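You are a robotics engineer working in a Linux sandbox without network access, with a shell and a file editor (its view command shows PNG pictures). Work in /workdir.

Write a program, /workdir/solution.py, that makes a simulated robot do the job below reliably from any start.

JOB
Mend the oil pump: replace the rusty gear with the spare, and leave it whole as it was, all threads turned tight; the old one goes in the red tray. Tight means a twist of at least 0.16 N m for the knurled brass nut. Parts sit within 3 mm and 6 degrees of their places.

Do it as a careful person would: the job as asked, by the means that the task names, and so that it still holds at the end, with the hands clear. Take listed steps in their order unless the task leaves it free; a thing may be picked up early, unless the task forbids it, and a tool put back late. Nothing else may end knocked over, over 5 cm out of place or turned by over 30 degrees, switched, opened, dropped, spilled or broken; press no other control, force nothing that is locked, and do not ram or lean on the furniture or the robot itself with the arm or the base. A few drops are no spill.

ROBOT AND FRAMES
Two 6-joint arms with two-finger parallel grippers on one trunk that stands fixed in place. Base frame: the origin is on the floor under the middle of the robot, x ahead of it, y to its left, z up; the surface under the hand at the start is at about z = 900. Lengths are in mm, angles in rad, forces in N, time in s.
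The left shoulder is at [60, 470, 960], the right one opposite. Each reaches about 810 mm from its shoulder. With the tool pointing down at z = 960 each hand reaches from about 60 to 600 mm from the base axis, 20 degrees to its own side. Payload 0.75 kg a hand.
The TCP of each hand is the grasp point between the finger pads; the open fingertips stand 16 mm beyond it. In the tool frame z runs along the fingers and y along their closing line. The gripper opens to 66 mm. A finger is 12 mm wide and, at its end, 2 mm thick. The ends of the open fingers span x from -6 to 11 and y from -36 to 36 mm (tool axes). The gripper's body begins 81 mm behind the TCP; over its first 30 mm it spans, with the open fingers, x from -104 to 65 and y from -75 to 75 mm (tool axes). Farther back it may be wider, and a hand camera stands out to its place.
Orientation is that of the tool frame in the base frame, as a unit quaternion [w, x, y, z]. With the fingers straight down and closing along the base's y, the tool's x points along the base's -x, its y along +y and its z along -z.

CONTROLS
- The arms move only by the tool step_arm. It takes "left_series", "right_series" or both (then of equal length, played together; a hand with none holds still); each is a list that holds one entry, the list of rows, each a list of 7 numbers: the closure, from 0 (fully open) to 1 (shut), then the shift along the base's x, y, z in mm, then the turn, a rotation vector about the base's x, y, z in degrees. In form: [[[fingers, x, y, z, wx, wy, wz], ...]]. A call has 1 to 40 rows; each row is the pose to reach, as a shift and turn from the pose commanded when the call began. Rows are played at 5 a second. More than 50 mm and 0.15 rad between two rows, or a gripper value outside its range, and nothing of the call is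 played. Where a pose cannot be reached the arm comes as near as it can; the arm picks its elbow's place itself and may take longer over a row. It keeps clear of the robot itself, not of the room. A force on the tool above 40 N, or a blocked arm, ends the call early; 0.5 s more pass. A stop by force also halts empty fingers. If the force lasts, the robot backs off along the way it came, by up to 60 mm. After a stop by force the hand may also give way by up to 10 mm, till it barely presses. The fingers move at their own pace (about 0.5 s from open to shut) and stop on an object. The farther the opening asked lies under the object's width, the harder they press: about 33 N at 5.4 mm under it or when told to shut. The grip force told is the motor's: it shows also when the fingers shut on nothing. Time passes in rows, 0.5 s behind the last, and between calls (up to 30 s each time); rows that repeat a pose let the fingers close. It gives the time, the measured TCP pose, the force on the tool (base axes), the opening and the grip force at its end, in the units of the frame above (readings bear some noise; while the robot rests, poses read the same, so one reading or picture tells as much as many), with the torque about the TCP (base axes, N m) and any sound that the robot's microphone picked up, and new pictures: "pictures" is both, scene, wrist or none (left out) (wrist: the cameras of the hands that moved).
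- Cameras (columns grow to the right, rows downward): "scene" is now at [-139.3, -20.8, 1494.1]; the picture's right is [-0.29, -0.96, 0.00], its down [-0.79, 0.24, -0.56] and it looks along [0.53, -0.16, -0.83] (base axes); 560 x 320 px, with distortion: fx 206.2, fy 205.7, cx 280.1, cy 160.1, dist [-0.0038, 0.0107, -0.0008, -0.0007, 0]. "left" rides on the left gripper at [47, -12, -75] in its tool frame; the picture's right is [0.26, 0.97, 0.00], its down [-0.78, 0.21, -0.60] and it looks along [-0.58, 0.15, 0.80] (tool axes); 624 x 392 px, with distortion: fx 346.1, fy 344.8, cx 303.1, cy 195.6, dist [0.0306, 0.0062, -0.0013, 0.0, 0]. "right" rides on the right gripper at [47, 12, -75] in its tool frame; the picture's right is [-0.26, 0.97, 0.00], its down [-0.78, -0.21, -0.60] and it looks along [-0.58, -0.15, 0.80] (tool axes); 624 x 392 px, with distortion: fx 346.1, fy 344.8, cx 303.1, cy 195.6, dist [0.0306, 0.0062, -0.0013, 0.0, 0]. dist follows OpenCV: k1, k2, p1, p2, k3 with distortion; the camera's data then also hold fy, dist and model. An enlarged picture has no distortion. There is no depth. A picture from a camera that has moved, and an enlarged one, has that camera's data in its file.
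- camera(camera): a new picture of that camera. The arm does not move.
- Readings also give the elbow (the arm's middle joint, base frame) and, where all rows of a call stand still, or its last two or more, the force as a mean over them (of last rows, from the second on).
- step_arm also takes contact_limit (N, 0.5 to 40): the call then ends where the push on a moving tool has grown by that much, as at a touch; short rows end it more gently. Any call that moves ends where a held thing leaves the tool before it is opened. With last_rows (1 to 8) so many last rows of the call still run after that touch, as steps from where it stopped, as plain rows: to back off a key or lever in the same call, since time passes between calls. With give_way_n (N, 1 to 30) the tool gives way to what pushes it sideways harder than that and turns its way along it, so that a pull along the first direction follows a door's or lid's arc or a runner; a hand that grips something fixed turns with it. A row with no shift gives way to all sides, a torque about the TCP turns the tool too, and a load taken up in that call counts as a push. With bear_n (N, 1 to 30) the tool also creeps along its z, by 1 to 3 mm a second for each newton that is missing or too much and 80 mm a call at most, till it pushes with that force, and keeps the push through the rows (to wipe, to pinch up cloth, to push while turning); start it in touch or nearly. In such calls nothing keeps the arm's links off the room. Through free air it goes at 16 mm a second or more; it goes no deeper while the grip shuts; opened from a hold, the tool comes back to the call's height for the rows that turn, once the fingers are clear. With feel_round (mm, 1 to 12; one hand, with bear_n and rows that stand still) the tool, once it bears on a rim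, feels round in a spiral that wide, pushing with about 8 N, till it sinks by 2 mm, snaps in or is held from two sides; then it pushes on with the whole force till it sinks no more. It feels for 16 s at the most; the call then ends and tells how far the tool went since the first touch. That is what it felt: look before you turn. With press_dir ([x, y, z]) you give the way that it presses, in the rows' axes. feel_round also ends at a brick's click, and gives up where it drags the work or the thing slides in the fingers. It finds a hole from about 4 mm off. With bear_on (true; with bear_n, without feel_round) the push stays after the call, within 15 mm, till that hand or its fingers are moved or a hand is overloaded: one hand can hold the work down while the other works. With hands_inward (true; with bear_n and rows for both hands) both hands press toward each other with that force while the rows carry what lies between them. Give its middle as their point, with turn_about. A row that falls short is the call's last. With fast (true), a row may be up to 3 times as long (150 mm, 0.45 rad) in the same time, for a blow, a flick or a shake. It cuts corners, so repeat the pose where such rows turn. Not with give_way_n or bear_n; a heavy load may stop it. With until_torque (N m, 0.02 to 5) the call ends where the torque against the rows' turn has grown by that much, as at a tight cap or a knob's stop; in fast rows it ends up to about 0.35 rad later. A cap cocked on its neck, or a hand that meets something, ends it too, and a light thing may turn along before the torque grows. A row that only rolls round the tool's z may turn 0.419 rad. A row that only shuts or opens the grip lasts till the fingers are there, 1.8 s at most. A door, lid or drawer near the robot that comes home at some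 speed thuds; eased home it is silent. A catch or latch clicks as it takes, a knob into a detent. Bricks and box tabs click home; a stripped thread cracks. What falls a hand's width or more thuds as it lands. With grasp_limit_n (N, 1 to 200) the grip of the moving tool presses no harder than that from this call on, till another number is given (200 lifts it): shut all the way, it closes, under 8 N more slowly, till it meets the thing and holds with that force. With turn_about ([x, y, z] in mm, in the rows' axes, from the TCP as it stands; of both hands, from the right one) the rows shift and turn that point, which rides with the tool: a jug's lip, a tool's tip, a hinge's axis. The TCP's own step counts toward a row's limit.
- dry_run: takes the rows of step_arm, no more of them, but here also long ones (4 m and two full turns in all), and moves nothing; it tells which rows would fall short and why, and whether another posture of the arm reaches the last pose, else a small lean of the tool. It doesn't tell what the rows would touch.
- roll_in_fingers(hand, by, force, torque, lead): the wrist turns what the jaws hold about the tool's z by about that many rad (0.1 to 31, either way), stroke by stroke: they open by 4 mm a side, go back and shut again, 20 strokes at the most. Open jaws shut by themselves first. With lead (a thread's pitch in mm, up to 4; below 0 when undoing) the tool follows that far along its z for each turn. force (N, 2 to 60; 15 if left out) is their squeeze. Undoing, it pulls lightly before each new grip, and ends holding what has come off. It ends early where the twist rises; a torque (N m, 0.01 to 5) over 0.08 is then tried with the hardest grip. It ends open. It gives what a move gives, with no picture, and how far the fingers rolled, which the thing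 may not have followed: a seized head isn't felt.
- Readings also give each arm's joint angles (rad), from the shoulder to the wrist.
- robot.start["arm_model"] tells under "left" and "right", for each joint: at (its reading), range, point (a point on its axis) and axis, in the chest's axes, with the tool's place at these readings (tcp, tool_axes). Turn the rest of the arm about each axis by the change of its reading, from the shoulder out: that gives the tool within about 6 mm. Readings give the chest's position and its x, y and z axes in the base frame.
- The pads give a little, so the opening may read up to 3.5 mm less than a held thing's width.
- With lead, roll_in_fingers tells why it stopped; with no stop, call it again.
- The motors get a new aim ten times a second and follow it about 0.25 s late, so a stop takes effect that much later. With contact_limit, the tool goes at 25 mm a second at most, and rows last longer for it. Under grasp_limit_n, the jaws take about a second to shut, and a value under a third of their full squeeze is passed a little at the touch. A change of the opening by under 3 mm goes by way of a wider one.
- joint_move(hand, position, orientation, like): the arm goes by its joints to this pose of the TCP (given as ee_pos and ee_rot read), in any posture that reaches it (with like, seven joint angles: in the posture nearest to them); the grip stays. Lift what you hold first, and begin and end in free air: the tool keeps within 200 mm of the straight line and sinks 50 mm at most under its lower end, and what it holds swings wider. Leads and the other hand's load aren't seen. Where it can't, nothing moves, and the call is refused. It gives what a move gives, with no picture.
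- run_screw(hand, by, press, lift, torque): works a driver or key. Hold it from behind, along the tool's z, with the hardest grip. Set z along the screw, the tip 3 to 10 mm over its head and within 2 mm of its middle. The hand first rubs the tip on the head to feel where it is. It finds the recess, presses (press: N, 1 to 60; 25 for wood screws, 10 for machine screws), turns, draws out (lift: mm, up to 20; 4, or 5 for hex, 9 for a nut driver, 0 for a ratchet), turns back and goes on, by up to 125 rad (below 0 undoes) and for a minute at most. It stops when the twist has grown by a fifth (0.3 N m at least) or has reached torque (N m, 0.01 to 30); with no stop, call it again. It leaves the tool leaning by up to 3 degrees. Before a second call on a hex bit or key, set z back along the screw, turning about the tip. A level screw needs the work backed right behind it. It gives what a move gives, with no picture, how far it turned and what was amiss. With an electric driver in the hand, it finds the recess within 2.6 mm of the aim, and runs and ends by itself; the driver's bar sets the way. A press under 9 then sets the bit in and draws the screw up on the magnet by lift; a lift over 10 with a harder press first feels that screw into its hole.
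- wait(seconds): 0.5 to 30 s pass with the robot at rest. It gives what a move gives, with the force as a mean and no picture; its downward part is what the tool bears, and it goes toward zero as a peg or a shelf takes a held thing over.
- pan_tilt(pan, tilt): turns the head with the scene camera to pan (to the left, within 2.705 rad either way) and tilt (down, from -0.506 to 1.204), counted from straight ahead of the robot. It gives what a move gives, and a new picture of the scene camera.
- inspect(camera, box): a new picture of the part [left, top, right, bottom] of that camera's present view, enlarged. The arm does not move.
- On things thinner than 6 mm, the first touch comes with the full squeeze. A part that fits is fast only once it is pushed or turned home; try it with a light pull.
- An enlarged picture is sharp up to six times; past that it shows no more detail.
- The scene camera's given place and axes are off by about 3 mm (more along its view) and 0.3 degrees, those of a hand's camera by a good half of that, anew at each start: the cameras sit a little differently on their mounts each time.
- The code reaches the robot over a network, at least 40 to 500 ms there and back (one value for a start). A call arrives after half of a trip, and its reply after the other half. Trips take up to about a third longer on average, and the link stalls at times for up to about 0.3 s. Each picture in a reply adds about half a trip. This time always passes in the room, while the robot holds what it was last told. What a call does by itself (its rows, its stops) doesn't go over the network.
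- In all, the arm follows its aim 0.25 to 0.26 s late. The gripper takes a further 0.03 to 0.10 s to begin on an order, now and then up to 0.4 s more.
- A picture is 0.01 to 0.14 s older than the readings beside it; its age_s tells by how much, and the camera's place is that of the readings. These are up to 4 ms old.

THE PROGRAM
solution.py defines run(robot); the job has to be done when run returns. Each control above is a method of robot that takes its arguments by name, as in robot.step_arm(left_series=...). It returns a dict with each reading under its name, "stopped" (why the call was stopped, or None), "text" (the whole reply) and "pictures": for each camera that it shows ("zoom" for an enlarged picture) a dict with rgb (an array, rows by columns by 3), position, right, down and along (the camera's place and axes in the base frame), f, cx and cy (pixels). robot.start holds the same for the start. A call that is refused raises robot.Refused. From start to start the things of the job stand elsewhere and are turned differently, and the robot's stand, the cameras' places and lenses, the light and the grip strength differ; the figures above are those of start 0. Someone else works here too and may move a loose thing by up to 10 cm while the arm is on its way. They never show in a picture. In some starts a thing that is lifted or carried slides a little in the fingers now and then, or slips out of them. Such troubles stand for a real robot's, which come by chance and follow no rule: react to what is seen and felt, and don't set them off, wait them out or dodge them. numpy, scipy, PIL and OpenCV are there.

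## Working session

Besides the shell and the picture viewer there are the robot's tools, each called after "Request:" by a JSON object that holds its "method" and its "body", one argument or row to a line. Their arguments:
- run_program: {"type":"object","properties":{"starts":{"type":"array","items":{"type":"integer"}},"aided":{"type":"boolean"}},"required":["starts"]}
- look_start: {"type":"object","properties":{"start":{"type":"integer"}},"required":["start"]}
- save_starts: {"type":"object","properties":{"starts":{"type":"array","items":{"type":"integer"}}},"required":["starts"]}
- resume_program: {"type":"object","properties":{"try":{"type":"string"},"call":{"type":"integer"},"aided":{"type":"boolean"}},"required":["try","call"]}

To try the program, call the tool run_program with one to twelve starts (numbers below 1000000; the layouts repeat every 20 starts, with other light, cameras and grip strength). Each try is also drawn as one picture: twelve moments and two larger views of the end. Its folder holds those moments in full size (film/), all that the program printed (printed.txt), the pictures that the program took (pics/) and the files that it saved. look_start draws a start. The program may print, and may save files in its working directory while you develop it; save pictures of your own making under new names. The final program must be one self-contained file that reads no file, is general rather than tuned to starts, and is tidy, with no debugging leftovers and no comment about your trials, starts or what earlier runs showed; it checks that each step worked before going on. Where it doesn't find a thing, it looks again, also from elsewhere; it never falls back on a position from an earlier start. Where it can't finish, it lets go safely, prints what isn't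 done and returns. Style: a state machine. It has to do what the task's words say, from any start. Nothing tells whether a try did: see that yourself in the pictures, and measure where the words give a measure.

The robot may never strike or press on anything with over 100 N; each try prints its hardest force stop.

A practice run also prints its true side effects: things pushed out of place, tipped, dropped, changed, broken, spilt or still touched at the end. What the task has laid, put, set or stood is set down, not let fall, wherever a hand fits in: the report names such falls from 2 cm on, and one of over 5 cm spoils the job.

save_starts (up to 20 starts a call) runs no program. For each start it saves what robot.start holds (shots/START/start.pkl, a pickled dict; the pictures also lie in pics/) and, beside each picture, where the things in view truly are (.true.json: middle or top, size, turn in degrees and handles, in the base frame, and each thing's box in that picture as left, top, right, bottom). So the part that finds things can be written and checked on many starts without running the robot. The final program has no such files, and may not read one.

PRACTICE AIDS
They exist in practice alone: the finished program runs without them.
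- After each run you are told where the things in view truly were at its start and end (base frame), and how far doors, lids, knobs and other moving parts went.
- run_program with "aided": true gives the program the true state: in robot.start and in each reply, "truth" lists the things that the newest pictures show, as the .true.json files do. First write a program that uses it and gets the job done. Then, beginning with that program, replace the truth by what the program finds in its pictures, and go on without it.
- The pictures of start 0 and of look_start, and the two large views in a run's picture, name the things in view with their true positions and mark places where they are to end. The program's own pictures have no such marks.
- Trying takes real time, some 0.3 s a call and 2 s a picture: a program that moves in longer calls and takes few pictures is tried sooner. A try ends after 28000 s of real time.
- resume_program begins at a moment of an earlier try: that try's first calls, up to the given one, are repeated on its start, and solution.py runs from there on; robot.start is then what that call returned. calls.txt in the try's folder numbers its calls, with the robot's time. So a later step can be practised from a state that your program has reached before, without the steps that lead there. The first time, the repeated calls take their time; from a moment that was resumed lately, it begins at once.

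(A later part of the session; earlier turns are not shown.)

```bash
cd /workdir && cat src/h_job.py
```

```text
# ---------------------------------------------------------------- the job

class State(Enum):
    SURVEY = auto()
    FIND = auto()
    UNDO_NUT = auto()
    LIFT_COVER = auto()
    SCRAP_GEAR = auto()
    FIT_GEAR = auto()
    FIT_COVER = auto()
    FIT_NUT = auto()
    TIGHTEN = auto()
    INSPECT = auto()
    FINISH = auto()


TRIES = 6                # setbacks in one step before that step is given up
REGRASP = 2, 4           # and those after which it begins anew, with empty hands and fresh bearings
EASY = 65                # a grasp of more effort is avoided by setting the thing down between


def postures(thing):
    """The tilts at which a thing may be set down, the most upright first."""
    return *thing.kind.stances, *((tilt, tilt + 10) for tilt in np.degrees(thing.kind.tilts))


def anywhere(thing):
    """The goals of a thing that is only to be lifted."""
    return lambda grip: thing.kind.alike(thing.T)


class Job:
    """The state machine. Each state is chosen from what is known of the things, so after a setback
    the work goes on from wherever they turn out to be."""

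    def __init__(self, robot):
        self.robot, self.bench = robot, Bench(robot)
        self.hands = [Hand(robot, side, self.bench) for side in ("right", "left")]
        self.setbacks = Counter()
        self.surveyed = self.inspected = False
        self.phase = 0.0                # of the driving gear's teeth

    def run(self):
        while True:
            state, thing = self.next_step()
            log_state(self, state, thing)  #dev
            if state is State.FINISH:
                return self.finish()
            try:
                for hand in self.hands:
                    if hand.load and state is not State.FIND and (hand.load is not thing or self.setbacks[state, thing] in REGRASP):
                        self.park(hand)
                        hand.acquainted &= not self.setbacks[state, thing]
                getattr(self, state.name.lower())(thing)
            except (Setback, self.robot.Refused) as setback:
                print(f"{state.name}: {setback}")
                self.setbacks[state, thing] += 1
                self.recover()

    def open_steps(self):
        """The steps that are still to do, in their order, each with whether the later ones must wait for it."""
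        b = self.bench
        if not self.surveyed:
            yield State.SURVEY, None, True
        if b.spare.place is not Place.PUMP:
            for thing in (*b.nuts, b.cover):
                if thing.place is not Place.LOOSE or b.over_pump(thing.middle):
                    yield (State.LIFT_COVER, thing, True) if thing is b.cover else (State.UNDO_NUT, thing, thing.place is Place.PUMP)
        if b.rusty.place is not Place.TRAY:
            yield State.SCRAP_GEAR, b.rusty, b.rusty.place is Place.PUMP
        if b.spare.place is not Place.PUMP:
            yield State.FIT_GEAR, b.spare, True
        if b.cover.place is not Place.PUMP:
            yield State.FIT_COVER, b.cover, True
        yield from ((State.FIT_NUT, nut, False) for nut in b.nuts if nut.place is not Place.PUMP)
        yield from ((State.TIGHTEN, nut, False) for nut in b.nuts if nut.place is Place.PUMP and not nut.tight)
        if not self.inspected:
            yield State.INSPECT, None, False

    def next_step(self):
        for state, thing, binding in self.open_steps():
            needed = [thing, self.bench.tray] if state is State.SCRAP_GEAR else [thing] if thing else []
            lost = [t for t in needed if t.place is Place.UNKNOWN]
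            step = (State.FIND, lost[0]) if lost else (state, thing)
            if self.setbacks[step] < (2 if lost else TRIES) and self.setbacks[state, thing] < TRIES:
                return step
            if binding:
                break
        return State.FINISH, None

    # ------------------------------------------------------------ the states

    def survey(self, _):
        """Clears the head's view and finds the things of the job and those in its way."""
        b = self.bench
        self.find(b.pump)
        b.chart()
        for thing in (b.leaflet, b.tray, b.block, b.spare):
            b.scan(thing)
        self.worker(b.pump.T)
        self.surveyed = True

    def find(self, thing):
        """Looks for a thing with the head, turned this way and that, and then with the hands' cameras from above."""
        b = self.bench
        if thing.seat is not None and thing.T is not None and b.over_pump(thing.middle):
            hand = self.worker(b.pump.T)
            hand.overlook(b.seat(thing, 15)[:3, 3], 75)
            try:
                return hand.gauge(thing)
            except Setback:
                pass
        for hand in self.hands:
            hand.retire()
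        for pan, tilt in ((0, 0.85), (0.5, 0.9), (-0.5, 0.9)):
            b.face(pan, tilt)
            if b.scan(thing):
                return
        middle = thing.middle if thing.T is not None else np.array([420.0, 0, BENCH])
        for offset in ((0, 0), (0, 130), (0, -130), (110, 0), (-110, 0), (0, 260), (0, -260)):
            point = np.array([*(middle[:2] + offset), BENCH])
            hand = self.nearest(point)
            if flat(point - hand.chain.shoulder) < 700 and not hand.load:
                self.ready(hand).overlook(point, 150)
                view = hand.look()
                if b.search(view, thing, lambda _: view, (5, 3)):
                    return
        raise Setback(f"the {thing.name} is nowhere to be seen")

    def undo_nut(self, nut):
        if nut.place is Place.PUMP:
            hand, sweep = self.nut_hand(nut)
            hand.unscrew(nut, *sweep)
        self.put_aside(nut)

    def lift_cover(self, cover):
        self.put_aside(cover)

    def scrap_gear(self, gear):
        tray = self.bench.tray
        tilts = {0, min(np.degrees([0, *gear.kind.tilts]), key=lambda tilt: abs(tilt * DEG - tilt_of(gear.T)))}

        def goals(grip):
            return self.bench.rests(gear, apply(tray.T, [(x, y, 4) for x in (0, -14, 14) for y in (0, -6, 6)]), tilts)(grip)

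        hand = self.fetch(gear, goals)
        hand.overlook(tray.T[:3, 3], 130)
        hand.watch()
        hand.sight(tray, 25)
        hand.put(goals)
        if gear.place is not Place.TRAY:
            raise Setback("the rusty gear is not in the tray")

    def fit_gear(self, gear):
        b = self.bench
        self.phase = self.worker(b.seat(gear)).driver_phase() or self.phase

        def goals(grip):
            return gear.kind.alike(spun(b.seat(gear), TOOTH / 2 - self.phase)) if tilt_in(grip) < 42 * DEG else []

        hand = self.fetch(gear, goals)
        hand.insert(hand.goal_for(goals), FACE - GEAR_SEAT - TEETH_FOOT, 2.5 * DEG)

    def fit_cover(self, cover):
        seat = self.bench.seat(cover)
        self.fetch(cover, only(seat)).insert(seat, SHAFT_TOP - FACE, 0.4 * DEG)

    def fit_nut(self, nut):
        hand, (grip, low, high) = self.nut_hand(nut)
        middle = hand.on_stud(nut, (low + high) / 2, THREAD)

        def goals(other):
            off = angle_between(other.held[:3, 2], grip.held[:3, 2])
            return [middle] if off < (12 if self.holder(nut) else 1) * DEG else []

        self.fetch(nut, goals, [hand])
        hand.screw(nut, grip, low, high, low, hand.start_nut(low, high), SNUG)

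    def tighten(self, nut):
        """With all nuts down, turns each tight, crosswise."""
        hand, sweep = self.nut_hand(nut)
        hand.screw(nut, *sweep, *hand.straddle(nut, *sweep), TIGHT)
        nut.tight = True

    def inspect(self, _):
        """A last look at the pump and into the tray."""
        b = self.bench
        hand = self.worker(b.pump.T)
        hand.overlook(apply(b.pump.T, Z * FACE), 85)
        hand.gauge(b.cover)
        if b.rusty.place is Place.TRAY:
            hand = self.ready(self.nearest(b.rusty.middle))
            hand.overlook(b.rusty.middle, 100)
            hand.sight(b.tray, 25)
            hand.sight(b.rusty, 20)
        self.inspected = b.rusty.place is Place.TRAY or self.setbacks[State.INSPECT, None] > 0
        if not self.inspected:
            raise Setback("the rusty gear is not in the tray")

    def finish(self):
        """Sets down what is still held, clears the hands and tells what is not done."""
        for hand in self.hands:
            for _ in range(3):
                try:
                    if hand.load:
                        self.park(hand)
                    hand.retire()
                    break
                except (Setback, self.robot.Refused):
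                    self.recover()
        left = [f"{state.name} {thing.name if thing else ''}".strip() for state, thing, _ in self.open_steps()] if self.surveyed else ["all"]
        print("Not done: " + ", ".join(left) if left else "The pump is mended and the rusty gear is in the red tray.")

    def recover(self):
        """After a setback: lets go of what is not a load, and lifts the hands that are down."""
        for hand in self.hands:
            try:
                if hand.load:
                    hand.fingers(0)
                    hand.feel()
            except (Setback, self.robot.Refused) as setback:
                print(setback)
            try:
                if not hand.load and hand.opening < hand.width + 1:
                    hand.fingers(hand.width + 12)
                rise = BENCH + 125 - hand.target[2, 3]
                if rise > 0:
                    hand.follow(hand.line(shifted(hand.target, Z * min(rise, 50)), 6))
            except (Setback, self.robot.Refused) as setback:
                print(setback)

    # ------------------------------------------------------------ who does what

    def holder(self, thing):
        return next((hand for hand in self.hands if hand.load is thing), None)

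    def nearest(self, point):
        return min(self.hands, key=lambda hand: flat(point - hand.chain.shoulder))

    def ready(self, hand):
        """Takes the other hand out of the way."""
        for other in self.hands:
            if other is not hand:
                other.retire()
        return hand

    def acquaint(self, hand):
        """Lets a hand that has no bearings at the pump take them from a full view of it."""
        pump = self.bench.pump
        for height in (85, 130, 85, 110):
            if hand.acquainted or hand.load:
                return hand
            hand.overlook(apply(pump.T, Z * FACE), height)
            if not hand.anchor(hand.look()) and height == 130:
                self.find(pump)
        if not hand.acquainted:
            raise Setback(f"the {hand.side} hand's camera does not show the pump")
        return hand

    def worker(self, T):
        return self.acquaint(self.ready(self.nearest(T[:3, 3])))

    def nut_hand(self, nut):
        seat = self.bench.seat(nut)[:3, 3]
        for hand in sorted(self.hands, key=lambda hand: flat(seat - hand.chain.shoulder) - 60 * hand.acquainted):
            if hand.sweep(nut):
                sweep = self.acquaint(self.ready(hand)).sweep(nut)
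                if sweep:
                    log(f"  {hand.side} sweep lean {sweep[0].lean} range {sweep[2] - sweep[1]:.2f}")  #dev
                    return hand, sweep
        raise Setback(f"no hand can turn the {nut.name}")

    def ablest(self, hands, thing, goals, most=math.inf, rough=False):
        plans = {hand: hand.plan(thing, thing.T, goals, SLACK * rough, rough) for hand in hands}
        efforts = {hand: plan.effort for hand, plan in plans.items() if plan and plan.effort < most}
        return min(efforts, key=efforts.get, default=None)

    def fetch(self, thing, goals, hands=None):
        """Gets a thing into one of the hands, held so that it can go to one of its goals. Returns that hand."""
        hands = hands or self.hands
        for _ in range(8):
            holder = self.holder(thing)
            if holder in hands and holder.goal_for(goals) is not None:
                return self.ready(holder)
            hand = None if holder else self.ablest(hands, thing, goals, EASY)
            if not hand and self.relay(thing, goals, hands):
                continue
            if not holder and (hand := hand or self.ablest(hands, thing, goals)):
                self.take(hand, thing, goals, for_pump=thing is not self.bench.rusty)
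            else:
                self.put_aside(thing)
        raise Setback(f"the {thing.name} cannot be brought into a fit grip")

    def take(self, hand, thing, goals, rough=False, for_pump=False):
        self.ready(hand)
        if for_pump or self.bench.over_pump(thing.middle):
            self.acquaint(hand)
        hand.pick(thing, goals, rough)

    def relay(self, thing, goals, hands):
        """Stands a thing up where one of the hands can take it better. Tells whether it has found such a place."""
        holder = self.holder(thing)
        giver = holder or self.ablest(self.hands, thing, anywhere(thing))
        grips = sorted(thing.kind.grips, key=tilt_in) if giver else []
        taker = next((hand for grip in grips for hand in hands if hand.choose(thing, grip, goals(grip)) is not None), None)
        if not taker:
            return False

        def wish(points):
            farther = np.max([np.linalg.norm(points - hand.chain.shoulder, axis=1) for hand in (giver, taker)], 0)
            return 2 * farther.clip(430) + 0.1 * np.linalg.norm(points - thing.middle, axis=1)

        for tilts in thing.kind.stances:
            for spot in itertools.islice(self.bench.spots(thing, wish), 25 if tilt_of(thing.T) < 60 * DEG else 3):
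                rests = self.bench.rests(thing, [spot], tilts)
                given = holder.goal_for(rests) is not None if holder else giver.plan(thing, thing.T, rests)
                if given and (thing.kind is COVER or self.eases(taker, thing, spot, goals)):
                    log(f"  relay {thing.name} {giver.side} -> {taker.side} at {spot} tilts {tilts}")  #dev
                    if not holder:
                        self.take(giver, thing, rests)
                    self.ready(giver).put(rests)
                    return True
        return False

    def eases(self, hand, thing, spot, goals):
        """Whether a hand would take a thing from a spot clearly more easily than it can now."""
        then = hand.plan(thing, thing.kind.resting(spot), goals)
        now = then and not self.holder(thing) and hand.plan(thing, thing.T, goals)
        return bool(then) and (not now or then.effort < now.effort - 15)

    def put_aside(self, thing):
        """Sets a thing down in the open, as nearly upright as a hand can manage."""
        if not self.holder(thing):
            hand = self.ablest(self.hands, thing, anywhere(thing))
            if hand:
                ways = (rests for tilts in postures(thing) for rests in itertools.islice(self.parking(hand, thing, tilts), 0, 60, 20)
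                        if tilt_of(thing.T) > 30 * DEG and hand.plan(thing, thing.T, rests))
                self.take(hand, thing, next(ways, anywhere(thing)))
            elif hand := self.ablest(self.hands, thing, anywhere(thing), rough=True):
                self.take(hand, thing, anywhere(thing), rough=True)
            else:
                hand = self.ready(self.nearest(thing.middle))
                hand.overlook(thing.middle, 90)
                hand.sight(thing, 20)
                raise Setback(f"no hand can take the {thing.name} as it lies")
        self.park(self.holder(thing))

    def parking(self, hand, thing, tilts, gap=0):
        """The goals at each free spot between the pump and that arm, well in from the bench's edge."""
        b = self.bench

        def wish(points):
            out = np.linalg.norm(points - hand.chain.shoulder, axis=1)
            return np.linalg.norm(points - b.pump.T[:3, 3], axis=1) + 2 * np.abs(out - out.clip(280, 440)) - b.inset(points).clip(0, 110)

        return (b.rests(thing, [spot + Z * gap], tilts) for spot in b.spots(thing, wish))

    def rightable(self, thing, T):
        """Whether a hand could take a thing that lies at T, and set it down more upright."""
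        spot = np.array([*apply(T, thing.kind.middle)[:2], BENCH])
        rests = self.bench.rests(thing, [spot], [tilt for tilts in postures(thing) for tilt in tilts if tilt * DEG < tilt_of(T) - 25 * DEG])
        return any(hand.plan(thing, T, rests) for hand in self.hands)

    def park(self, hand):
        """Sets a hand's load down as nearly upright as it can. One that must lie is turned so that it can be righted."""
        thing = hand.load
        for tilts, gap in (*((tilts, 0) for tilts in postures(thing)), ((tilt_in(hand.grip) / DEG,), 10)):
            slack = 0 if tilts in thing.kind.stances else SLACK
            for rests in itertools.islice(self.parking(hand, thing, tilts, gap), 200):
                poses = hand.choices(thing, hand.grip, rests(hand.grip), slack)
                if (first := next(poses, None)) is None:
                    continue
                if slack and not gap:
                    rests = next((only(T) for T in itertools.chain([first], poses) if self.rightable(thing, T)), rests)
                log(f"  park {thing.name} at {rests(hand.grip)[0][:3, 3].round()} tilts {tilts}")  #dev
                return self.ready(hand).put(rests)
        raise Setback(f"there is no room to set the {thing.name} down")


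def run(robot):
    Job(robot).run()
```

```bash
cd /workdir && cat src/e_arm.py src/f_bench.py
```

```text
WANDER = np.diag(np.r_[np.radians([0.06, 0.07, 0.1, 0.12, 0.12, 0.15]), 0.2, 0.2, 0] ** 2)    # of an arm's errors, from move to move
SHAKE = np.array([1.5, 1.2, -1.25, 2, 1.7, 1.7])      # of each joint, in units of its friction
ASTRAY = 6 * DEG         # sag and friction never turn the tool so far from its command


class Arm:
    """One soft arm. All poses are true poses in the world. The motors' readings are off by errors, an offset of each
    joint and a shift of the whole arm, which a Kalman filter learns from what the hand's camera shows.
    Commands carry extra for the joints' sag and friction."""

    def __init__(self, robot, side):
        self.robot, self.side = robot, side
        self.chain = Chain(robot.start, side)
        self.bias = np.zeros(6)         # learnt extra for each joint
        self.opening = 66.0
        self.forget()
        self.note(robot.start)
        self.resync()
        view = View(robot.start["pictures"][side])
        self.mount, self.calibration = inv(self.read) @ view.T, Fit(pose())
        self.calibrate(view)

    def calibrate(self, view):
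        """Finds the camera's true place on the hand from where its picture shows the fingers."""
        view.T = self.mount
        fit = locate(view, finger_edges(self.width), [pose(Z * z) for z in (-4, -2, 0, 2, 4)], 22, spread(3, 0.1), keep=5)
        if fit.holds(120, 0.5) and fit.merit > self.calibration.merit:
            self.mount, self.calibration = inv(fit.T) @ self.mount, fit

    def note(self, reply):
        s = self.side
        self.read = pose(reply[s + "_ee_pos"], from_quaternion(reply[s + "_ee_rot"]))
        self.q = self.chain.inverse(self.read, np.array(reply[s + "_joint angles"])[JOINTS])
        self.width, self.squeeze = reply[s + "_gripper_width"], reply[s + "_gripper_force"]
        self.force, self.torque = np.array(reply[s + "_wrist_force"]), np.array(reply[s + "_torque"])

    def resync(self):
        """Takes the measured pose for the commanded one, where that is not known: at the start and after a stop."""
        self.command, self.goal, self.slide = self.read, self.q, np.zeros(6)
        self.in_step = False

    def get_in_step(self):
        """In free air: gives the arm one absolute command, from which all further rows count."""
        if not self.in_step:
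            command = self.command_for(self.goal, np.zeros(6))
            self.note(self.robot.joint_move(hand=self.side, position=command[:3, 3].tolist(), orientation=to_quaternion(command[:3, :3]),
                                            like=np.insert(self.goal, 2, 0).tolist()))
            self.command, self.in_step = command, True

    def forget(self):
        """Starts the filter from what is known without a look: the errors turn the tool more than they shift it."""
        self.errors, self.doubt = np.zeros(9), np.diag([(1.5 * DEG) ** 2] * 6 + [0] * 3)
        q = self.joints_for(pose(self.chain.shoulder + 450 * X, attitude(0)))
        self.weigh_in(self.sensitivity(q)[:3], np.zeros(3), 4.0 ** 2 * np.eye(3))
        self.doubt[6:, 6:] = np.diag([3.0, 3.0, 1.0]) ** 2

    def sensitivity(self, q):
        return np.c_[self.chain.forward(q + self.errors[:6])[1], np.eye(6, 3)]

    def weigh_in(self, H, miss, noise, gate=math.inf):
        """One step of the filter. A miss that is far larger than expected widens the doubt first; past the gate
        it is not believed. Tells whether it is."""
        surprise = miss @ np.linalg.solve(H @ self.doubt @ H.T + noise, miss)
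        self.surprise = surprise  #dev
        if surprise > gate:
            return False
        self.doubt = self.doubt + WANDER * np.clip(surprise / 8 - 2, 0, 50)
        gain = self.doubt @ H.T @ np.linalg.inv(H @ self.doubt @ H.T + noise)
        self.errors, self.doubt = self.errors + gain @ miss, self.doubt - gain @ H @ self.doubt
        return True

    def learn(self, view, fit, T, leeway, gate=math.inf):
        """The view shows at fit.T a thing that should be at T, to within the covariance leeway. Corrects the errors
        and the view's pose, and tells whether that is believed."""
        H = carry(fit.T[:3, 3] - self.pose[:3, 3]) @ self.sensitivity(self.q)
        believed = self.weigh_in(H, difference(T, fit.T), 4 * np.linalg.inv(fit.information + spread(50, 30)) + leeway, gate)
        view.T = self.pose @ self.mount
        return believed

    def pose_at(self, q):
        return shifted(self.chain.forward(q + self.errors[:6])[0], self.errors[6:])

    def joints_for(self, T, near=None):
        mirror = np.sign(self.chain.axes[0, 2])
        near = [mirror * self.radial(T), 0.3, 0.9, 0, 1.8, -mirror * self.roll(T)] if near is None else near + self.errors[:6]
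        return self.chain.inverse(shifted(T, -self.errors[6:]), near) - self.errors[:6]

    @property
    def pose(self):
        return self.pose_at(self.q)

    @property
    def target(self):
        return self.pose_at(self.goal)

    def radial(self, T):
        return heading(T[..., :3, 3] - self.chain.shoulder)

    def roll(self, T):
        """The bearing of the tool at T, less its slant and counted from the direction in which the arm reaches out."""
        x, z = T[..., :3, 0], T[..., :3, 2]
        return wrap(heading(-x * (1 - z[..., 2:]) - z * x[..., 2:]) - self.radial(T))

    def stretch(self, T):
        """The distance from the shoulder to the wrist with the tool at T."""
        return np.linalg.norm(T[..., :3, 3] - WRIST * T[..., :3, 2] - self.chain.shoulder - self.errors[6:], axis=-1)

    def reaches(self, T, slack=0.0):
        if not 220 < self.stretch(T) <= REACH + slack:
            return False
        q = self.joints_for(T)
        return q[4] > 0.35 and np.all(q > self.chain.range[:, 0] + 0.06) and np.all(q < self.chain.range[:, 1] - 0.06)

    def leant_into_reach(self, T):
        axis = np.cross(level(self.radial(T)), Z)
        for lean in np.arange(0, 50) * DEG:
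            leant = turned_about(T, T[:3, 3], turn(axis * lean))
            if self.stretch(leant) <= REACH + SLACK:
                break
        return leant

    def command_for(self, q, slide):
        """The command that holds the joints at q against their sag, and pulls them on against
        their friction in the directions that slide gives."""
        out = np.linalg.norm((self.chain.forward(q)[2] - self.chain.shoulder)[:, :2], axis=1)
        sag = np.array([0, 0.039 * out[4], 0.028 * (out[4] - out[2]), 0, 0, 0]) * 1e-3
        friction = np.array([2.5, 0.026 * out[4], 8.5, 3, 4, 3.5]) * 1e-3
        return self.chain.forward(q - sag + friction * slide + self.bias)[0]

    def commands(self, poses):
        """The commands that lead the tool through the poses."""
        out = []
        for T in poses:
            q = self.joints_for(T, self.goal)
            self.slide = np.clip(self.slide + (q - self.goal) / 0.002, -0.8, 0.8)
            self.goal = q
            out.append(self.command_for(q, self.slide))
        return out

    def play(self, commands, **options):
        """Plays the commands in turn, with steps between those that lie too far apart for one row."""
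        most, path = (0.44 if options.get("fast") else 0.145), []
        for T in commands:
            path += self.line(T, 48, path[-1] if path else self.command, most)
        for first in range(0, len(path), 40):
            steps = [difference(T, self.command) for T in path[first:first + 40]]
            rows = [[1 - self.opening / 66, *map(float, d[:3]), *map(float, np.degrees(d[3:]))] for d in steps]
            reply = self.robot.step_arm(**{self.side + "_series": [rows]}, **options)
            self.note(reply)
            self.command = path[first + len(rows) - 1]
            if reply["stopped"] or np.linalg.norm(difference(self.command, self.read)[3:]) > ASTRAY:
                self.resync()
                raise Setback(f"the {self.side} arm stopped: {reply['stopped'] or 'it fell short of its pose'}")

    def line(self, T, step, start=None, most_turn=0.12):
        start = self.target if start is None else start
        d = difference(T, start)
        rows = int(max(np.linalg.norm(d[:3]) / step, np.linalg.norm(d[3:]) / most_turn)) + 1
        return [moved(start, d * (k + 1) / rows) for k in range(rows)]

    def move(self, T, step=15.0):
        self.play(self.commands(self.line(T, step)))

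    def error(self, T, point=(0, 0, 0)):
        """How far a point that rides with the tool is from where it would be with the tool at T."""
        return apply(T, point) - apply(self.pose, point)

    def settle(self, T, across=1.0, along=2.0, point=(0, 0, 0)):
        """Brings the tool to T, to within so many mm across and along the vertical if it can. It comes down the last bit
        in a dying shake of all joints, after which friction holds none of them back, and then creeps to its height."""
        for _ in range(4):
            commands = self.commands(self.line(shifted(T, Z * 5), 12.0))
            for k, size in enumerate([*np.linspace(1.8, 0.5, 8), 0]):
                self.goal = self.joints_for(shifted(T, Z * max(0, 5 - 1.25 * k)), self.goal)
                commands.append(self.command_for(self.goal, SHAKE * size * (-1) ** k))
            self.slide = np.zeros(6)
            self.play(commands)
            miss = self.error(T, point)
            log("      settle", miss, np.degrees(difference(T, self.pose)[3:]), "bias", self.bias * 1e3)  #dev
            if flat(miss) < across and abs(miss[2]) < along + 1.5 * (self.stretch(T) > 540):
                break
            self.bias = np.clip(self.bias + 0.6 * (self.goal - self.q), -0.02, 0.02)
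        for _ in range(5):
            if abs(miss[2]) < along:
                break
            self.play(self.commands([shifted(self.target, Z * np.clip(miss[2] / 2, -3, 3))]))
            miss = self.error(T, point)
            log("      creep", miss)  #dev

    def probe(self, mm, firmly=7.0):
        """Goes up or down by so many mm in small steps. Tells whether something resists before that: a stiff
        posture shows this in the force, a soft one in staying behind for longer than friction alone can hold it."""
        stalls = 0
        for T in self.line(shifted(self.target, Z * mm), 2.5):
            before = self.pose[2, 3]
            self.play(self.commands([T]))
            gone, lag, push = np.sign(mm) * np.array([self.pose[2, 3] - before, self.error(T)[2], -self.force[2]])
            log(f"      probe {self.pose[2, 3]:.1f} gone {gone:.1f} lag {lag:.1f} push {push:.1f}", self.error(T)[:2])  #dev
            stalls = stalls + 1 if gone < 1.2 else 0
            if push > 1.6 * firmly or (stalls > 2 and lag + push / 3 > firmly):
                return True
        return False

    def relax(self):
        """Stops pressing on what the tool has met."""
        self.goal, self.slide = self.q, np.zeros(6)
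        self.play([self.command_for(self.goal, self.slide)])

    def fingers(self, opening, squeeze=200):
        self.opening = float(np.clip(opening, 0, 66))
        self.play([self.command], grasp_limit_n=squeeze)

    def look(self):
        view = View(self.robot.camera(camera=self.side)["pictures"][self.side])
        if not self.calibration.support:
            self.calibrate(view)
        view.T = self.pose @ self.mount
        mask = np.zeros(view.hidden.shape, np.uint8)
        for solid in finger_bulk(self.pose, self.width):
            cv2.fillConvexPoly(mask, cv2.convexHull(view.project(solid.corners).astype(np.int32)), 1)
        view.hidden = cv2.dilate(mask, np.ones((7, 7), np.uint8)) > 0
        return view


# ---------------------------------------------------------------- what is where

class Place(Enum):
    UNKNOWN = auto()
    LOOSE = auto()
    HAND = auto()
    PUMP = auto()
    TRAY = auto()


class Thing:
    def __init__(self, name, kind, seat=None):
        self.name, self.kind, self.place = name, kind, Place.UNKNOWN
        self.seat = seat        # its pose in the pump's frame, when it is fitted
        self.T = None           # where it was last known to be
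        self.tight = False
        self.counted = True     # whether a nut's rise on its stud is known from its turns

    @property
    def middle(self):
        return apply(self.T, self.kind.middle)


class Bench:
    """The things of the job and those that stand in its way, and how to find them in pictures."""

    def __init__(self, robot):
        self.robot = robot
        self.pump, self.tray = Thing("pump", PUMP), Thing("red tray", TRAY)
        self.leaflet, self.block = Thing("leaflet", LEAFLET), Thing("block", BLOCK)
        self.cover = Thing("cover", COVER, pose(Z * FACE))
        self.rusty, self.spare = (Thing(name, kind, pose([*IDLER, GEAR_SEAT])) for name, kind in (("rusty gear", RUSTY), ("spare", SPARE)))
        self.nuts = [Thing(f"nut {k + 1}", NUT, pose([*at, COVER_TOP])) for k, at in enumerate(STUDS)]
        self.things = [self.pump, self.tray, self.leaflet, self.block, self.cover, self.rusty, self.spare, *self.nuts]
        self.scene = self.ground = self.edge = None
        self.blocked = []       # spots at which something unseen was met

    def seat(self, thing, rise=0.0):
        return shifted(self.pump.T @ thing.seat, Z * rise)

    def rise(self, thing):
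        return thing.T[2, 3] - self.seat(thing)[2, 3]

    def solids(self, *but):
        return [solid for thing in self.things if thing not in but and thing.place not in (Place.UNKNOWN, Place.HAND)
                for solid in placed(thing.kind.bulk, thing.T)]

    def pump_edges(self, but=None):
        """The pump as it now stands, in its own frame, and the things that this takes in."""
        fitted = [t for t in (self.cover, *self.nuts) if t.place is Place.PUMP and t is not but]
        shape = BODY + ([] if self.cover.place is Place.PUMP or but is self.cover else OPEN_FACE)
        for thing in fitted:
            shape = shape + placed(thing.kind.shape, inv(self.pump.T) @ thing.T)
        return shape, [self.pump, *fitted]

    def floor_under(self, point, solids):
        top = np.array([*point[:2], BENCH + 60])
        return top[2] - 60 * min([1, *(solid.entry(top, np.array([-60 * Z]))[0] for solid in solids)])

    def settled(self, thing, T):
        """The pose nearest to T in which a thing rests on what is under it."""
        solids = self.solids(thing) if thing.kind.grips else []
        if tilt_of(T) < 9 * DEG:
            return upright(T, self.floor_under(T[:3, 3], solids))
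        corners = apply(T, thing.kind.corners)
        lowest = corners[corners[:, 2].argmin()]
        return shifted(T, Z * (self.floor_under(lowest, solids) - lowest[2]))

    def identify(self, view, thing, point, mm, loose):
        """Tries a thing, in each way that it can rest, within so many mm of where the view shows a point.
        Loose tells how far off the view's own pose may be, in mm and degrees."""
        kind, eye = thing.kind, view.T[:3, 3]
        shape, things = self.pump_edges() if thing is self.pump and thing.T is not None else (kind.shape, [thing])
        others, supports = self.solids(*things), []
        for z in BENCH + np.array([0, 4, 11, 18, FACE, COVER_TOP]):
            under = eye + (point - eye) * (z + kind.middle[2] - eye[2]) / (point[2] - eye[2])
            if z == BENCH or (kind.grips and abs(self.floor_under(under, others) - z) < 2):
                supports.append([*under[:2], z])
        pixels = min(mm * view.f[0] / math.dist(eye, point), 60)
        best = Fit(None)
        for tilts, give in (([0], 0), (kind.tilts, 8)):
            turns = [turn(level(toward) * tilt) @ turn(Z * spin) for tilt in tilts for spin in kind.spins
                     for toward in np.arange(0, 360, 30 if 0 < tilt < math.pi else 360) * DEG]
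            if turns and best.share < 0.65:
                prior = spread((15, 15, loose[0] + give / 4), (loose[1] + give, loose[1] + give, 12))
                guesses = [kind.resting(np.array(support), R) for support in supports for R in turns]
                fit = locate(view, shape, guesses, pixels, prior, others, 4 + give // 2, on_level=True)
                fit = either_way(view, shape, fit, prior, others)
                best = best_of([best, fit]) if kind.is_marked(view, fit.T, others) else best
        log(f"    identify {thing.name} at {point.round()}: {best.support:.0f} {best.share:.2f}", apply(best.T, kind.middle) if best.support else "", round(tilt_of(best.T) / DEG) if best.support else "")  #dev
        return best

    def search(self, view, thing, close_up, loose, patches=5):
        """Looks for a thing where the view has patches of its tint, and for the open pump, which is as dark as the bench,
        round where it was; close_up(point) gives a view of each place."""
        kind, near = thing.kind, None if thing.T is None else thing.middle
        twins = [t.middle for t in self.things if t is not thing and t.kind.bulk is kind.bulk and t.place not in (Place.UNKNOWN, Place.HAND)]
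        points, fits = Map(view, BENCH + kind.middle[2]).blobs(kind.tint, kind.radius, self.solids(thing), near)[:patches], []
        if thing is self.pump and near is not None and self.cover.place is not Place.PUMP:
            points = [near, *circle(75, near[2], near, 6)]
        for point in points:
            fit = self.identify(close_up(point), thing, point, 12 + 0.6 * kind.radius, loose)
            if (fit.holds(20, 0.45) or fit.holds(70, 0.38)) and all(math.dist(apply(fit.T, kind.middle), twin) > kind.radius for twin in twins):
                fits.append(fit)
                if fit.share > 0.6:
                    break
        if fits:
            self.found(thing, max(fits, key=lambda fit: fit.share).T)
        return bool(fits)

    def found(self, thing, T):
        """Notes a thing's pose, and from that its place."""
        if tilt_of(T) < 5 * DEG:
            T = turned_about(T, apply(T, thing.kind.middle), turn_onto(T[:3, 2], Z))
        if not thing.kind.grips:
            T = upright(T, BENCH)
        if thing is self.pump:
            T = self.follow_pump(T)
        thing.T, thing.place = T, Place.LOOSE
        if thing.seat is not None and self.sits(thing):
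            play = np.array([1, 1, 0]) * (thing is self.cover)
            off = np.clip(T[:3, 3] - self.seat(thing)[:3, 3], -play, play + Z * THREAD * (thing.kind is NUT))
            thing.T, thing.place = pose(self.seat(thing)[:3, 3] + off, upright(T, 0)[:3, :3]), Place.PUMP
        elif thing is self.rusty and self.tray.place is Place.LOOSE:
            if np.all(np.abs(apply(inv(self.tray.T), thing.middle)) < (58, 44, 34)):
                thing.place = Place.TRAY

    def follow_pump(self, T):
        """Takes the fitted things along with the pump to the pose T, and returns that. When it is first found, it is whole.
        Later it may be open and look the same both ways round; then it is taken to be the way it was."""
        if self.pump.T is None:
            for thing in (self.cover, self.rusty, *self.nuts):
                thing.T, thing.place = T @ thing.seat, Place.PUMP
            return T
        if T[:3, 0] @ self.pump.T[:3, 0] < 0:
            T = spun(T, math.pi)
        for thing in self.things:
            if thing.place is Place.PUMP:
                thing.T = T @ inv(self.pump.T) @ thing.T
        return T

    def sits(self, thing):
        off = difference(thing.T, self.seat(thing))
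        turned = thing is self.cover and abs(off[5]) > 4 * DEG
        return flat(off) < 3 and flat(off[3:]) < 6 * DEG and not turned and -7 < off[2] < (THREAD + 5 if thing.kind is NUT else 4)

    def over_pump(self, point):
        return bool(np.all(np.abs(apply(inv(self.pump.T), point)[:2]) < (95, 70)))

    def face(self, pan=0.0, tilt=0.85):
        self.scene = View(self.robot.pan_tilt(pan=pan, tilt=tilt)["pictures"]["scene"])

    def enlarged(self, point, zoom):
        half = np.array([self.scene.width, self.scene.height]) / zoom / 2
        middle = np.clip(self.scene.project(point), half, [self.scene.width, self.scene.height] - half)
        box = [int(round(v)) for v in (*(middle - half), *(middle + half))]
        return View(self.robot.inspect(camera="scene", box=box)["pictures"]["zoom"])

    def scan(self, thing):
        """Looks for a thing with the head's camera, as it now faces."""
        zoom = min(6.0, 300 / thing.kind.radius)
        return self.search(self.scene, thing, lambda point: self.enlarged(point, zoom), (1.0, 0.5))

    def chart(self):
        """Notes the bench's front edge and where it is cluttered."""
        self.ground = Map(self.scene, BENCH)
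        self.edge = self.ground.brink(self.pump.T[:3, 3])

    def inset(self, points):
        """How far points lie in from the bench's front edge."""
        return (points - self.edge[0]) @ self.edge[1]

    def spots(self, thing, wish):
        """Free spots for a thing on the bench and, for a gear, on the block round its hole.
        Those come first for which wish(points) is least."""
        radius, solids = thing.kind.radius, self.solids(thing)
        window = np.ones((2 * int(radius / Map.CELL) + 1,) * 2, np.uint8)
        clutter = cv2.dilate(self.ground.roughness() + ~self.ground.shown, window)[::4, ::4].ravel()
        points = self.ground.points[::4, ::4].reshape(-1, 3)
        if thing.kind.bulk is GEAR_BULK and self.block.place is Place.LOOSE:
            points, clutter = np.r_[points, apply(self.block.T, circle(29, 18, n=12))], np.r_[clutter, np.full(12, 0.4)]
        inset = self.inset(points)
        cost = wish(points) + 150 * clutter + 2 * np.maximum(0, 70 - inset)
        handy = (radius + 15 < inset) & (inset < 240) & (np.linalg.norm(points - self.pump.T[:3, 3], axis=1) < 560)
        room = cylinder(radius + 8 * (thing.kind is NUT), 0, 20)
        for k in np.argsort(cost):
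            if handy[k] and all(flat(points[k] - spot) > radius + 40 for spot in self.blocked):
                here = room.at(pose(points[k]))
                if all(here.gap(solid) > 11 for solid in solids if solid.corners[:, 2].max() > points[k, 2] + 1):
                    yield points[k]

    def rests(self, thing, points, tilts):
        """The goals of a thing that is to be let go at one of the points, tilted by so many degrees. Of the ways
        to turn it about its own axis, they take that which keeps the fingers steepest."""
        kind, solids = thing.kind, self.solids(thing)

        def roomy(T):
            return self.inset(apply(T, kind.corners)).min() > 12 and all(kind.bulk[0].at(T).gap(solid) > 15 for solid in solids)

        def goals(grip):
            R = attitude(0) @ grip.held[:3, :3]
            hinge = level(heading(R[:, 2]) + math.pi / 2)
            turns = [turn(Z * yaw * DEG) @ turn(hinge * (tilt * DEG - tilt_in(grip))) @ R for tilt in tilts for yaw in range(0, 360, 15)]
            poses = [kind.resting(point, R) for point in points for R in turns]
            return list(filter(roomy, poses)) if kind is COVER else poses

        return goals
```

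```bash
cd /workdir && cat src/c_parts.py && cat lg.sh && ls runs 2>/dev/null | tail -30; ls
```

```text
# ---------------------------------------------------------------- the parts, each in its own frame (mm)

STUDS = [(-52, -36), (52, 36), (52, -36), (-52, 36)]     # crosswise
DRIVER, IDLER = (-18, 0), (18, 0)
GEAR_SEAT = 17.0         # heights over the bench: a gear's foot in its bore,
FACE = 46.0              # the body's joint face,
COVER_TOP = 53.0         # the nuts' seat,
STUD_TOP = 64.0
SHAFT_TOP = 88.0
TEETH_FOOT = 10.5        # over a gear's foot
TOOTH = 30 * DEG
PITCH = 1.25
THREAD = 8.0             # a nut's rise from its seat to where it runs off the thread


def circle(r, z, at=(0, 0), n=24):
    a = np.arange(n) * 2 * math.pi / n
    return np.c_[at[0] + r * np.cos(a), at[1] + r * np.sin(a), np.full(n, float(z))]


def rounded(half_x, half_y, r, z, n=5):
    corners = []
    for k, (sx, sy) in enumerate(((1, 1), (-1, 1), (-1, -1), (1, -1))):
        a = (k + np.linspace(0, 1, n + 1)) * math.pi / 2
        corners.append(np.c_[sx * (half_x - r) + r * np.cos(a), sy * (half_y - r) + r * np.sin(a), np.full(n + 1, float(z))])
    return np.vstack(corners)


def cylinder(r, z0, z1, cue=None, at=(0, 0)):
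    return Solid(np.r_[circle(r, z0, at), circle(r, z1, at)], cue)


def slab(half_x, half_y, r, z0, z1, cue=None):
    return Solid(np.r_[rounded(half_x, half_y, r, z0), rounded(half_x, half_y, r, z1)], cue)


def box(xs, ys, zs, cue=None):
    return Solid(list(itertools.product(xs, ys, zs)), cue)


def teeth(channel):
    profile = np.array([[13.7, -2.25], [14.7, -2.25], [18, -1.9], [20.5, -0.7], [20.5, 0.7], [18, 1.9], [14.7, 2.25], [13.7, 2.25]])
    low, high = (np.c_[profile, np.full(len(profile), z)] for z in (TEETH_FOOT, 28.4))
    tooth = [Solid(np.r_[low[1:-1], high[1:-1]], (channel, 1, 0.5)), Line(high[1:-1], (channel, 1, 1), closed=False),
             Line(low[1:-1], (channel, 1, 1), -Z, closed=False)]
    return [piece for k in range(12) for piece in placed(tooth, spun(pose(), k * TOOTH))]


def gear_shape(channel):
    return teeth(channel) + [cylinder(14.9, TEETH_FOOT, 28.4), cylinder(6.9, 1, TEETH_FOOT, (channel, 1, 0.5)),
                             Solid(np.r_[circle(6.9, 28.4), circle(6.9, 46.2), circle(5.4, 48)], (BRIGHT, 0, 1)),
                             Line(circle(5.4, 48), (BRIGHT, 0, 0.5))]


def cover_shape():
    return [Solid(np.r_[rounded(65, 49, 13, 0.6), rounded(65, 49, 13, 6), rounded(64, 48, 12, 7)], (BRIGHT, 1, 1)),
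            slab(31.9, 13.5, 13.4, 7, 18.9), Line(rounded(31.9, 13.45, 13.35, 18.9), (BRIGHT, 1, 0.5)),
            cylinder(11.2, 18.9, 21.5, None, IDLER), Line(circle(11.2, 21.5, IDLER), (BRIGHT, 1, 1)),
            Line(circle(7.85, 18.9, DRIVER), (BRIGHT, -1, 1)), *(Line(circle(4.9, 7, at), (BRIGHT, -1, 0.5)) for at in STUDS)]


def body_shape():
    shape = [slab(94.85, 69.85, 1, 0, 10.9), Line(rounded(94.85, 69.85, 1, 10.9), (BRIGHT, 0, 0.5)),
             slab(64.75, 48.65, 12.2, 10.9, 45, (WARM, -1, 1)), cylinder(6.8, FACE, SHAFT_TOP - 1, (BRIGHT, 0, 0.4), DRIVER)]
    for s in (-1, 1):
        shape += [box((55 * s, 87.6 * s), (-13.4, 13.4), (10.9, 19.1), (WARM, -1, 1)),
                  cylinder(6.2, 19.1, 24.8, (WARM, 1, 0.4), (s * 77, 0)),
                  Solid(np.r_[circle(9.4, s * 51, (0, 28.7)), circle(9.4, s * 59.7, (0, 28.7))][:, [0, 2, 1]], (WARM, 1, 0.4))]
    return shape + [Solid(np.r_[circle(3.9, FACE, at), circle(3.9, STUD_TOP - 1.2, at), circle(2.9, STUD_TOP - 0.2, at)], (BRIGHT, 0, 1))
                    for at in STUDS]


def open_face():
    a = np.linspace(-1, 1, 30) * (math.pi - math.acos(18 / 21.6))
    return [Line(rounded(65, 49, 13, FACE), (BRIGHT, 0, 1)),
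            *(Line(np.c_[s * (18 + 21.6 * np.cos(a)), 21.6 * np.sin(a), np.full(len(a), FACE)], (BRIGHT, -1, 1),
                   closed=False, inside=(s * 18, 0, FACE)) for s in (1, -1))]


# held: the thing's pose in the tool frame; the fingers come with that opening, and shut to between least and most
Grip = namedtuple("Grip", "held least most opening lean")


def grips(point, width, leans, azimuths=(0,), aside=2.0):
    """Ways to take a thing at a point on its axis, with the fingers leant against that axis by so many degrees."""
    return [Grip(pose((aside if lean == 0 else 2.5 if lean > 0 else 3.5, 0, 7.6 + min(2.4, 4.8 * abs(math.sin(lean * DEG)))))
                 @ inv(pose(point, attitude(azimuth * DEG, lean * DEG))), width - 5, width + 2, width + 15, lean)
            for lean in leans for azimuth in azimuths]


def rough_grips(bulk, point):
    """Shallow grips that close on a thing obliquely or end to end, with little room to spare. They only serve
    to get it out of a corner."""
    corners, found = np.vstack([solid.corners for solid in bulk]) - point, []
    for oblique, lean in itertools.product(range(-90, 91, 30), range(-180, 180, 30)):
        R = turn(X * oblique * DEG) @ attitude(0, lean * DEG)
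        low, high = (f(corners @ R[:, 1]) for f in (np.min, np.max))
        if abs(oblique) < 90 or lean == 90:
            found.append(Grip(pose((3, 0, 11)) @ inv(pose(point + R[:, 1] * (low + high) / 2, R)), 8, high - low + 3, high - low + 8, 0))
    return found


def tilt_in(grip):
    """The angle between a held thing's axis and the fingers."""
    return angle_between(grip.held[:3, 2], -Z)


class Kind:
    """What is known of one sort of thing: its edges (shape), the room it takes (bulk), its tint, the spins about
    its axis that look different and those that leave it the same (symmetry), the tilts at which it can rest,
    its grips and rough grips, how far it must be drawn straight up to be clear of its seat, the marks among
    its edges that tell it from things of the same outline, and the tilts from which it rocks back upright."""

    def __init__(self, shape, bulk, tint, radius, spins, symmetry=(0,), tilts=(), grips=(), rough=(), draw=0, marks=slice(0),
                 rocks=(-7, 7)):
        self.shape, self.marks, self.bulk, self.tint, self.radius = shape, shape[marks], bulk, np.array(tint), radius
        self.spins, self.symmetry, self.tilts = (np.radians(list(a)) for a in (spins, symmetry, tilts))
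        self.grips, self.rough, self.draw, self.stances = grips, rough, draw, ((0,), rocks)
        self.corners = np.vstack([solid.corners for solid in bulk])
        self.middle = (self.corners.min(0) + self.corners.max(0)) / 2

    def resting(self, point, R=np.eye(3)):
        """The pose, turned by R, in which it rests on a level surface with its middle over that point."""
        return pose([*(point - R @ self.middle)[:2], point[2] - (self.corners @ R[2]).min()], R)

    def alike(self, T):
        return [spun(T, angle) for angle in self.symmetry]

    def is_marked(self, view, T, others):
        return not self.marks or refine(view, self.marks, T, spread(0.3, 0.3), others, (2,)).holds(6, 0.3)


NUT_BULK = [cylinder(10.8, 6.8, 18.4, (WARM, 1, 1)), cylinder(7.3, 0, 6.8, (WARM, 1, 0.7))]
NUT_GRIPS = grips((0, 0, 12.6), 21.6, range(-114, 115, 6), aside=0) + grips((0, 0, 7), 21.6, range(120, 241, 6))
NUT = Kind(NUT_BULK + [Line(circle(4.13, 18.4), (BRIGHT, -1, 1)), Line(circle(4.13, 0), (BRIGHT, -1, 1), -Z)], NUT_BULK,
           (0.065, 0.15, 0.1), 12, [0], range(0, 360, 15), (90, 180), NUT_GRIPS, rough_grips(NUT_BULK, Z * 10.5), 15,
           rocks=(-7, 7, 13, 19))
GEAR_BULK = [cylinder(20.5, TEETH_FOOT, 28.4), cylinder(6.9, 0, 48)]
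GEAR_GRIPS = grips((0, 0, 41), 13.8, range(-72, 73, 8)) + grips((0, 0, 19.5), 41, range(70, 291, 10))
SPARE, RUSTY = (Kind(gear_shape(channel), GEAR_BULK, tint, 22, (0, 10, 20), range(0, 360, 30), (40, 90, 124, 180),
                     GEAR_GRIPS, rough_grips(GEAR_BULK, Z * 19.5), 33)
                for channel, tint in ((BRIGHT, (-0.015, 0, 0.13)), (ORANGE, (0.17, 0.11, 0.08))))
COVER = Kind(cover_shape(), [slab(65, 49, 13, 0, 7), slab(32, 13.5, 13, 7, 21.5)], (-0.02, -0.02, 0.19), 52,
             range(0, 360, 15), tilts=(10, 24), grips=grips((-4, 0, 18), 27, range(-30, 31, 6), (180, 0)), draw=47, marks=slice(3, 6))
BODY, OPEN_FACE = body_shape(), open_face()
DRIVER_TEETH = [piece for piece in teeth(BRIGHT) if isinstance(piece, Line)]
PUMP = Kind(BODY + placed(COVER.shape, pose(Z * FACE)) + [p for at in STUDS for p in placed(NUT.shape, pose([*at, COVER_TOP]))],
            [slab(95, 70, 1, 0, 11), slab(65, 49, 12, 11, FACE - 1.5), box((-88, 88), (-14, 14), (11, 19)), box((-10, 10), (-60, 60), (19, 38)),
             *(cylinder(6.3, 19, 25, None, (x, 0)) for x in (-77, 77)),
             cylinder(7, FACE, SHAFT_TOP, None, DRIVER), *(cylinder(4, FACE, STUD_TOP, None, at) for at in STUDS)],
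            COVER.tint, 60, range(0, 360, 12))
TRAY = Kind([Solid(np.r_[rounded(69.3, 54, 11, 0), rounded(70.6, 55.6, 11, 29.5)], (WARM, 1, 1)),
             Line(rounded(67.4, 52.4, 8, 29.5), (BRIGHT, 0, 0.3))],
            [box((-70, 70), (-55, 55), (0, 4)), *(box((s * 63, s * 71), (-56, 56), (0, 30)) for s in (1, -1)),
             *(box((-71, 71), (s * 48, s * 56), (0, 30)) for s in (1, -1))], (0.37, 0.01, 0.11), 60, range(0, 180, 12))
BLOCK = Kind([slab(50, 50, 4.5, 0, 18, (WARM, 1, 1)), Line(circle(7.2, 18), (BRIGHT, -1, 1))], [slab(50, 50, 4.5, 0, 18)],
             (0.04, 0.09, 0.18), 52, range(0, 90, 10))
LEAFLET = Kind([Line([[-211, -99, 0], [211, -99, 0], [211, 53, 263], [-211, 53, 263]], (BRIGHT, 1, 1), (0, -0.87, 0.5))],
               [Solid([[x, y, z] for x in (-222, 222) for y, z in ((-110, 0), (48, 274), (108, 0))])],
               (-0.01, 0, 0.21), 170, range(-170, 0, 8))


# ---------------------------------------------------------------- the gripper, in the tool frame

def both_fingers(points, opening):
    """Points of a finger, with y counted outward from its pad, on either side."""
    return [(np.array(points, float) + Y * opening / 2) * [1, side, 1] for side in (1, -1)]


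def finger_edges(opening):
    corners = [[17.9, 5.8, -35], [8.35, 0, 16], [-1.3, -0.2, 15.3], [-19.2, 4.7, -35], [8.3, 1.8, 16], [18.6, 24.1, -35]]
    return [Line(points, (BRIGHT, 0, weight), -Z, False, (far + ridge) / 2)
            for near, tip, heel, far, back, ridge in both_fingers(corners, opening)
            for points, weight in (([tip, heel, far], 1), ([back, ridge], 1), ([tip, near], 0.5))]


FINGER = [[8.5, 0, 16], [-1.5, 0, 16], [8.5, 2, 16], [-1.5, 2, 16], [20, 5, -45], [-23, 4, -45], [21, 29, -45], [-23, 29, -45]]
FINGER_ROOT = [[32, -1.5, -47], [35, 40, -47], [-30, -1.5, -47], [-30, 40, -47], [-30, -1.5, -70], [25, -1.5, -70], [-30, 40, -70]]
FINGER_BULK = [[Solid(points) for points in both_fingers(part, 0)] for part in (FINGER, FINGER_ROOT)]
HAND_BULK = [Solid([[x, s * y, z] for x, y in ((65, 40), (35, 75), (-35, 75), (-104, 45)) for s in (1, -1) for z in (-81, -125)]),
             box((33, 62), (-27, 27), (-81, -62)), cylinder(55, -240, -125)]


def finger_bulk(T, opening):
    return [solid.at(T @ pose(Y * side * opening / 2)) for pair in FINGER_BULK for solid, side in zip(pair, (1, -1))]


def gripper_bulk(T, opening):
    return placed(HAND_BULK, T) + finger_bulk(T, opening)
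#!/bin/bash
# lg.sh run from to [exclude regex]
awk -v a=$2 -v b=$3 '$1>=a && $1<=b' /workdir/runs/$1/log.txt | grep -Ev "${4:-  T |travel}" | sed -E 's/ +/ /g; s/\[ /[/g; s/ \]/]/g; s/ bias.*//; s/([0-9]\.[0-9])[0-9]/\1/g' | cut -c1-${W:-150}
020_start48
020_start49
020_start51
020_start52
020_start53
020_start56
021_start57
021_start58
021_start59
021_start60
021_start61
021_start62
021_start63
021_start64
021_start65
021_start66
021_start67
021_start68
022_start69
022_start70
022_start71
022_start72
022_start73
022_start74
022_start75
022_start76
022_start77
022_start78
022_start79
022_start87
an1.py
an10.py
an2.py
an3.py
an4.py
an5.py
an6.py
an7.py
an8.py
an9.py
ba.py
build.py
crop.py
dev.py
e1.py
e2.py
e3.py
e4.py
e5.py
e6.py
e7.py
ex
f1.py
f2.py
f3.py
f4.py
f5.py
g1.py
g2.py
g3.py
kin.py
leaf.pkl
lg.sh
logw.py
low.py
mc.py
mc2.py
mock.py
mont.py
msum.py
pics
pm.py
res.py
rp.py
runs
shots
solution.py
src
src_old
src_v1
src_v2
src_v3
src_v4
src_v5
src_v6
src_v7
st1.py
st2.py
st3.py
st4.py
st5.py
st6.py
st7.py
st8.py
start0
sub.py
t1.py
t10.py
t11.py
t12.py
t13.py
t14.py
t15.py
t16.py
t17.py
t18.py
t19.py
t2.py
t20.py
t21.py
t22.py
t23.py
t24.py
t25.py
t26.py
t27.py
t3.py
t4.py
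t5.py
t6.py
t7.py
t8.py
t9.py
tab.py
truth.pkl
v
```

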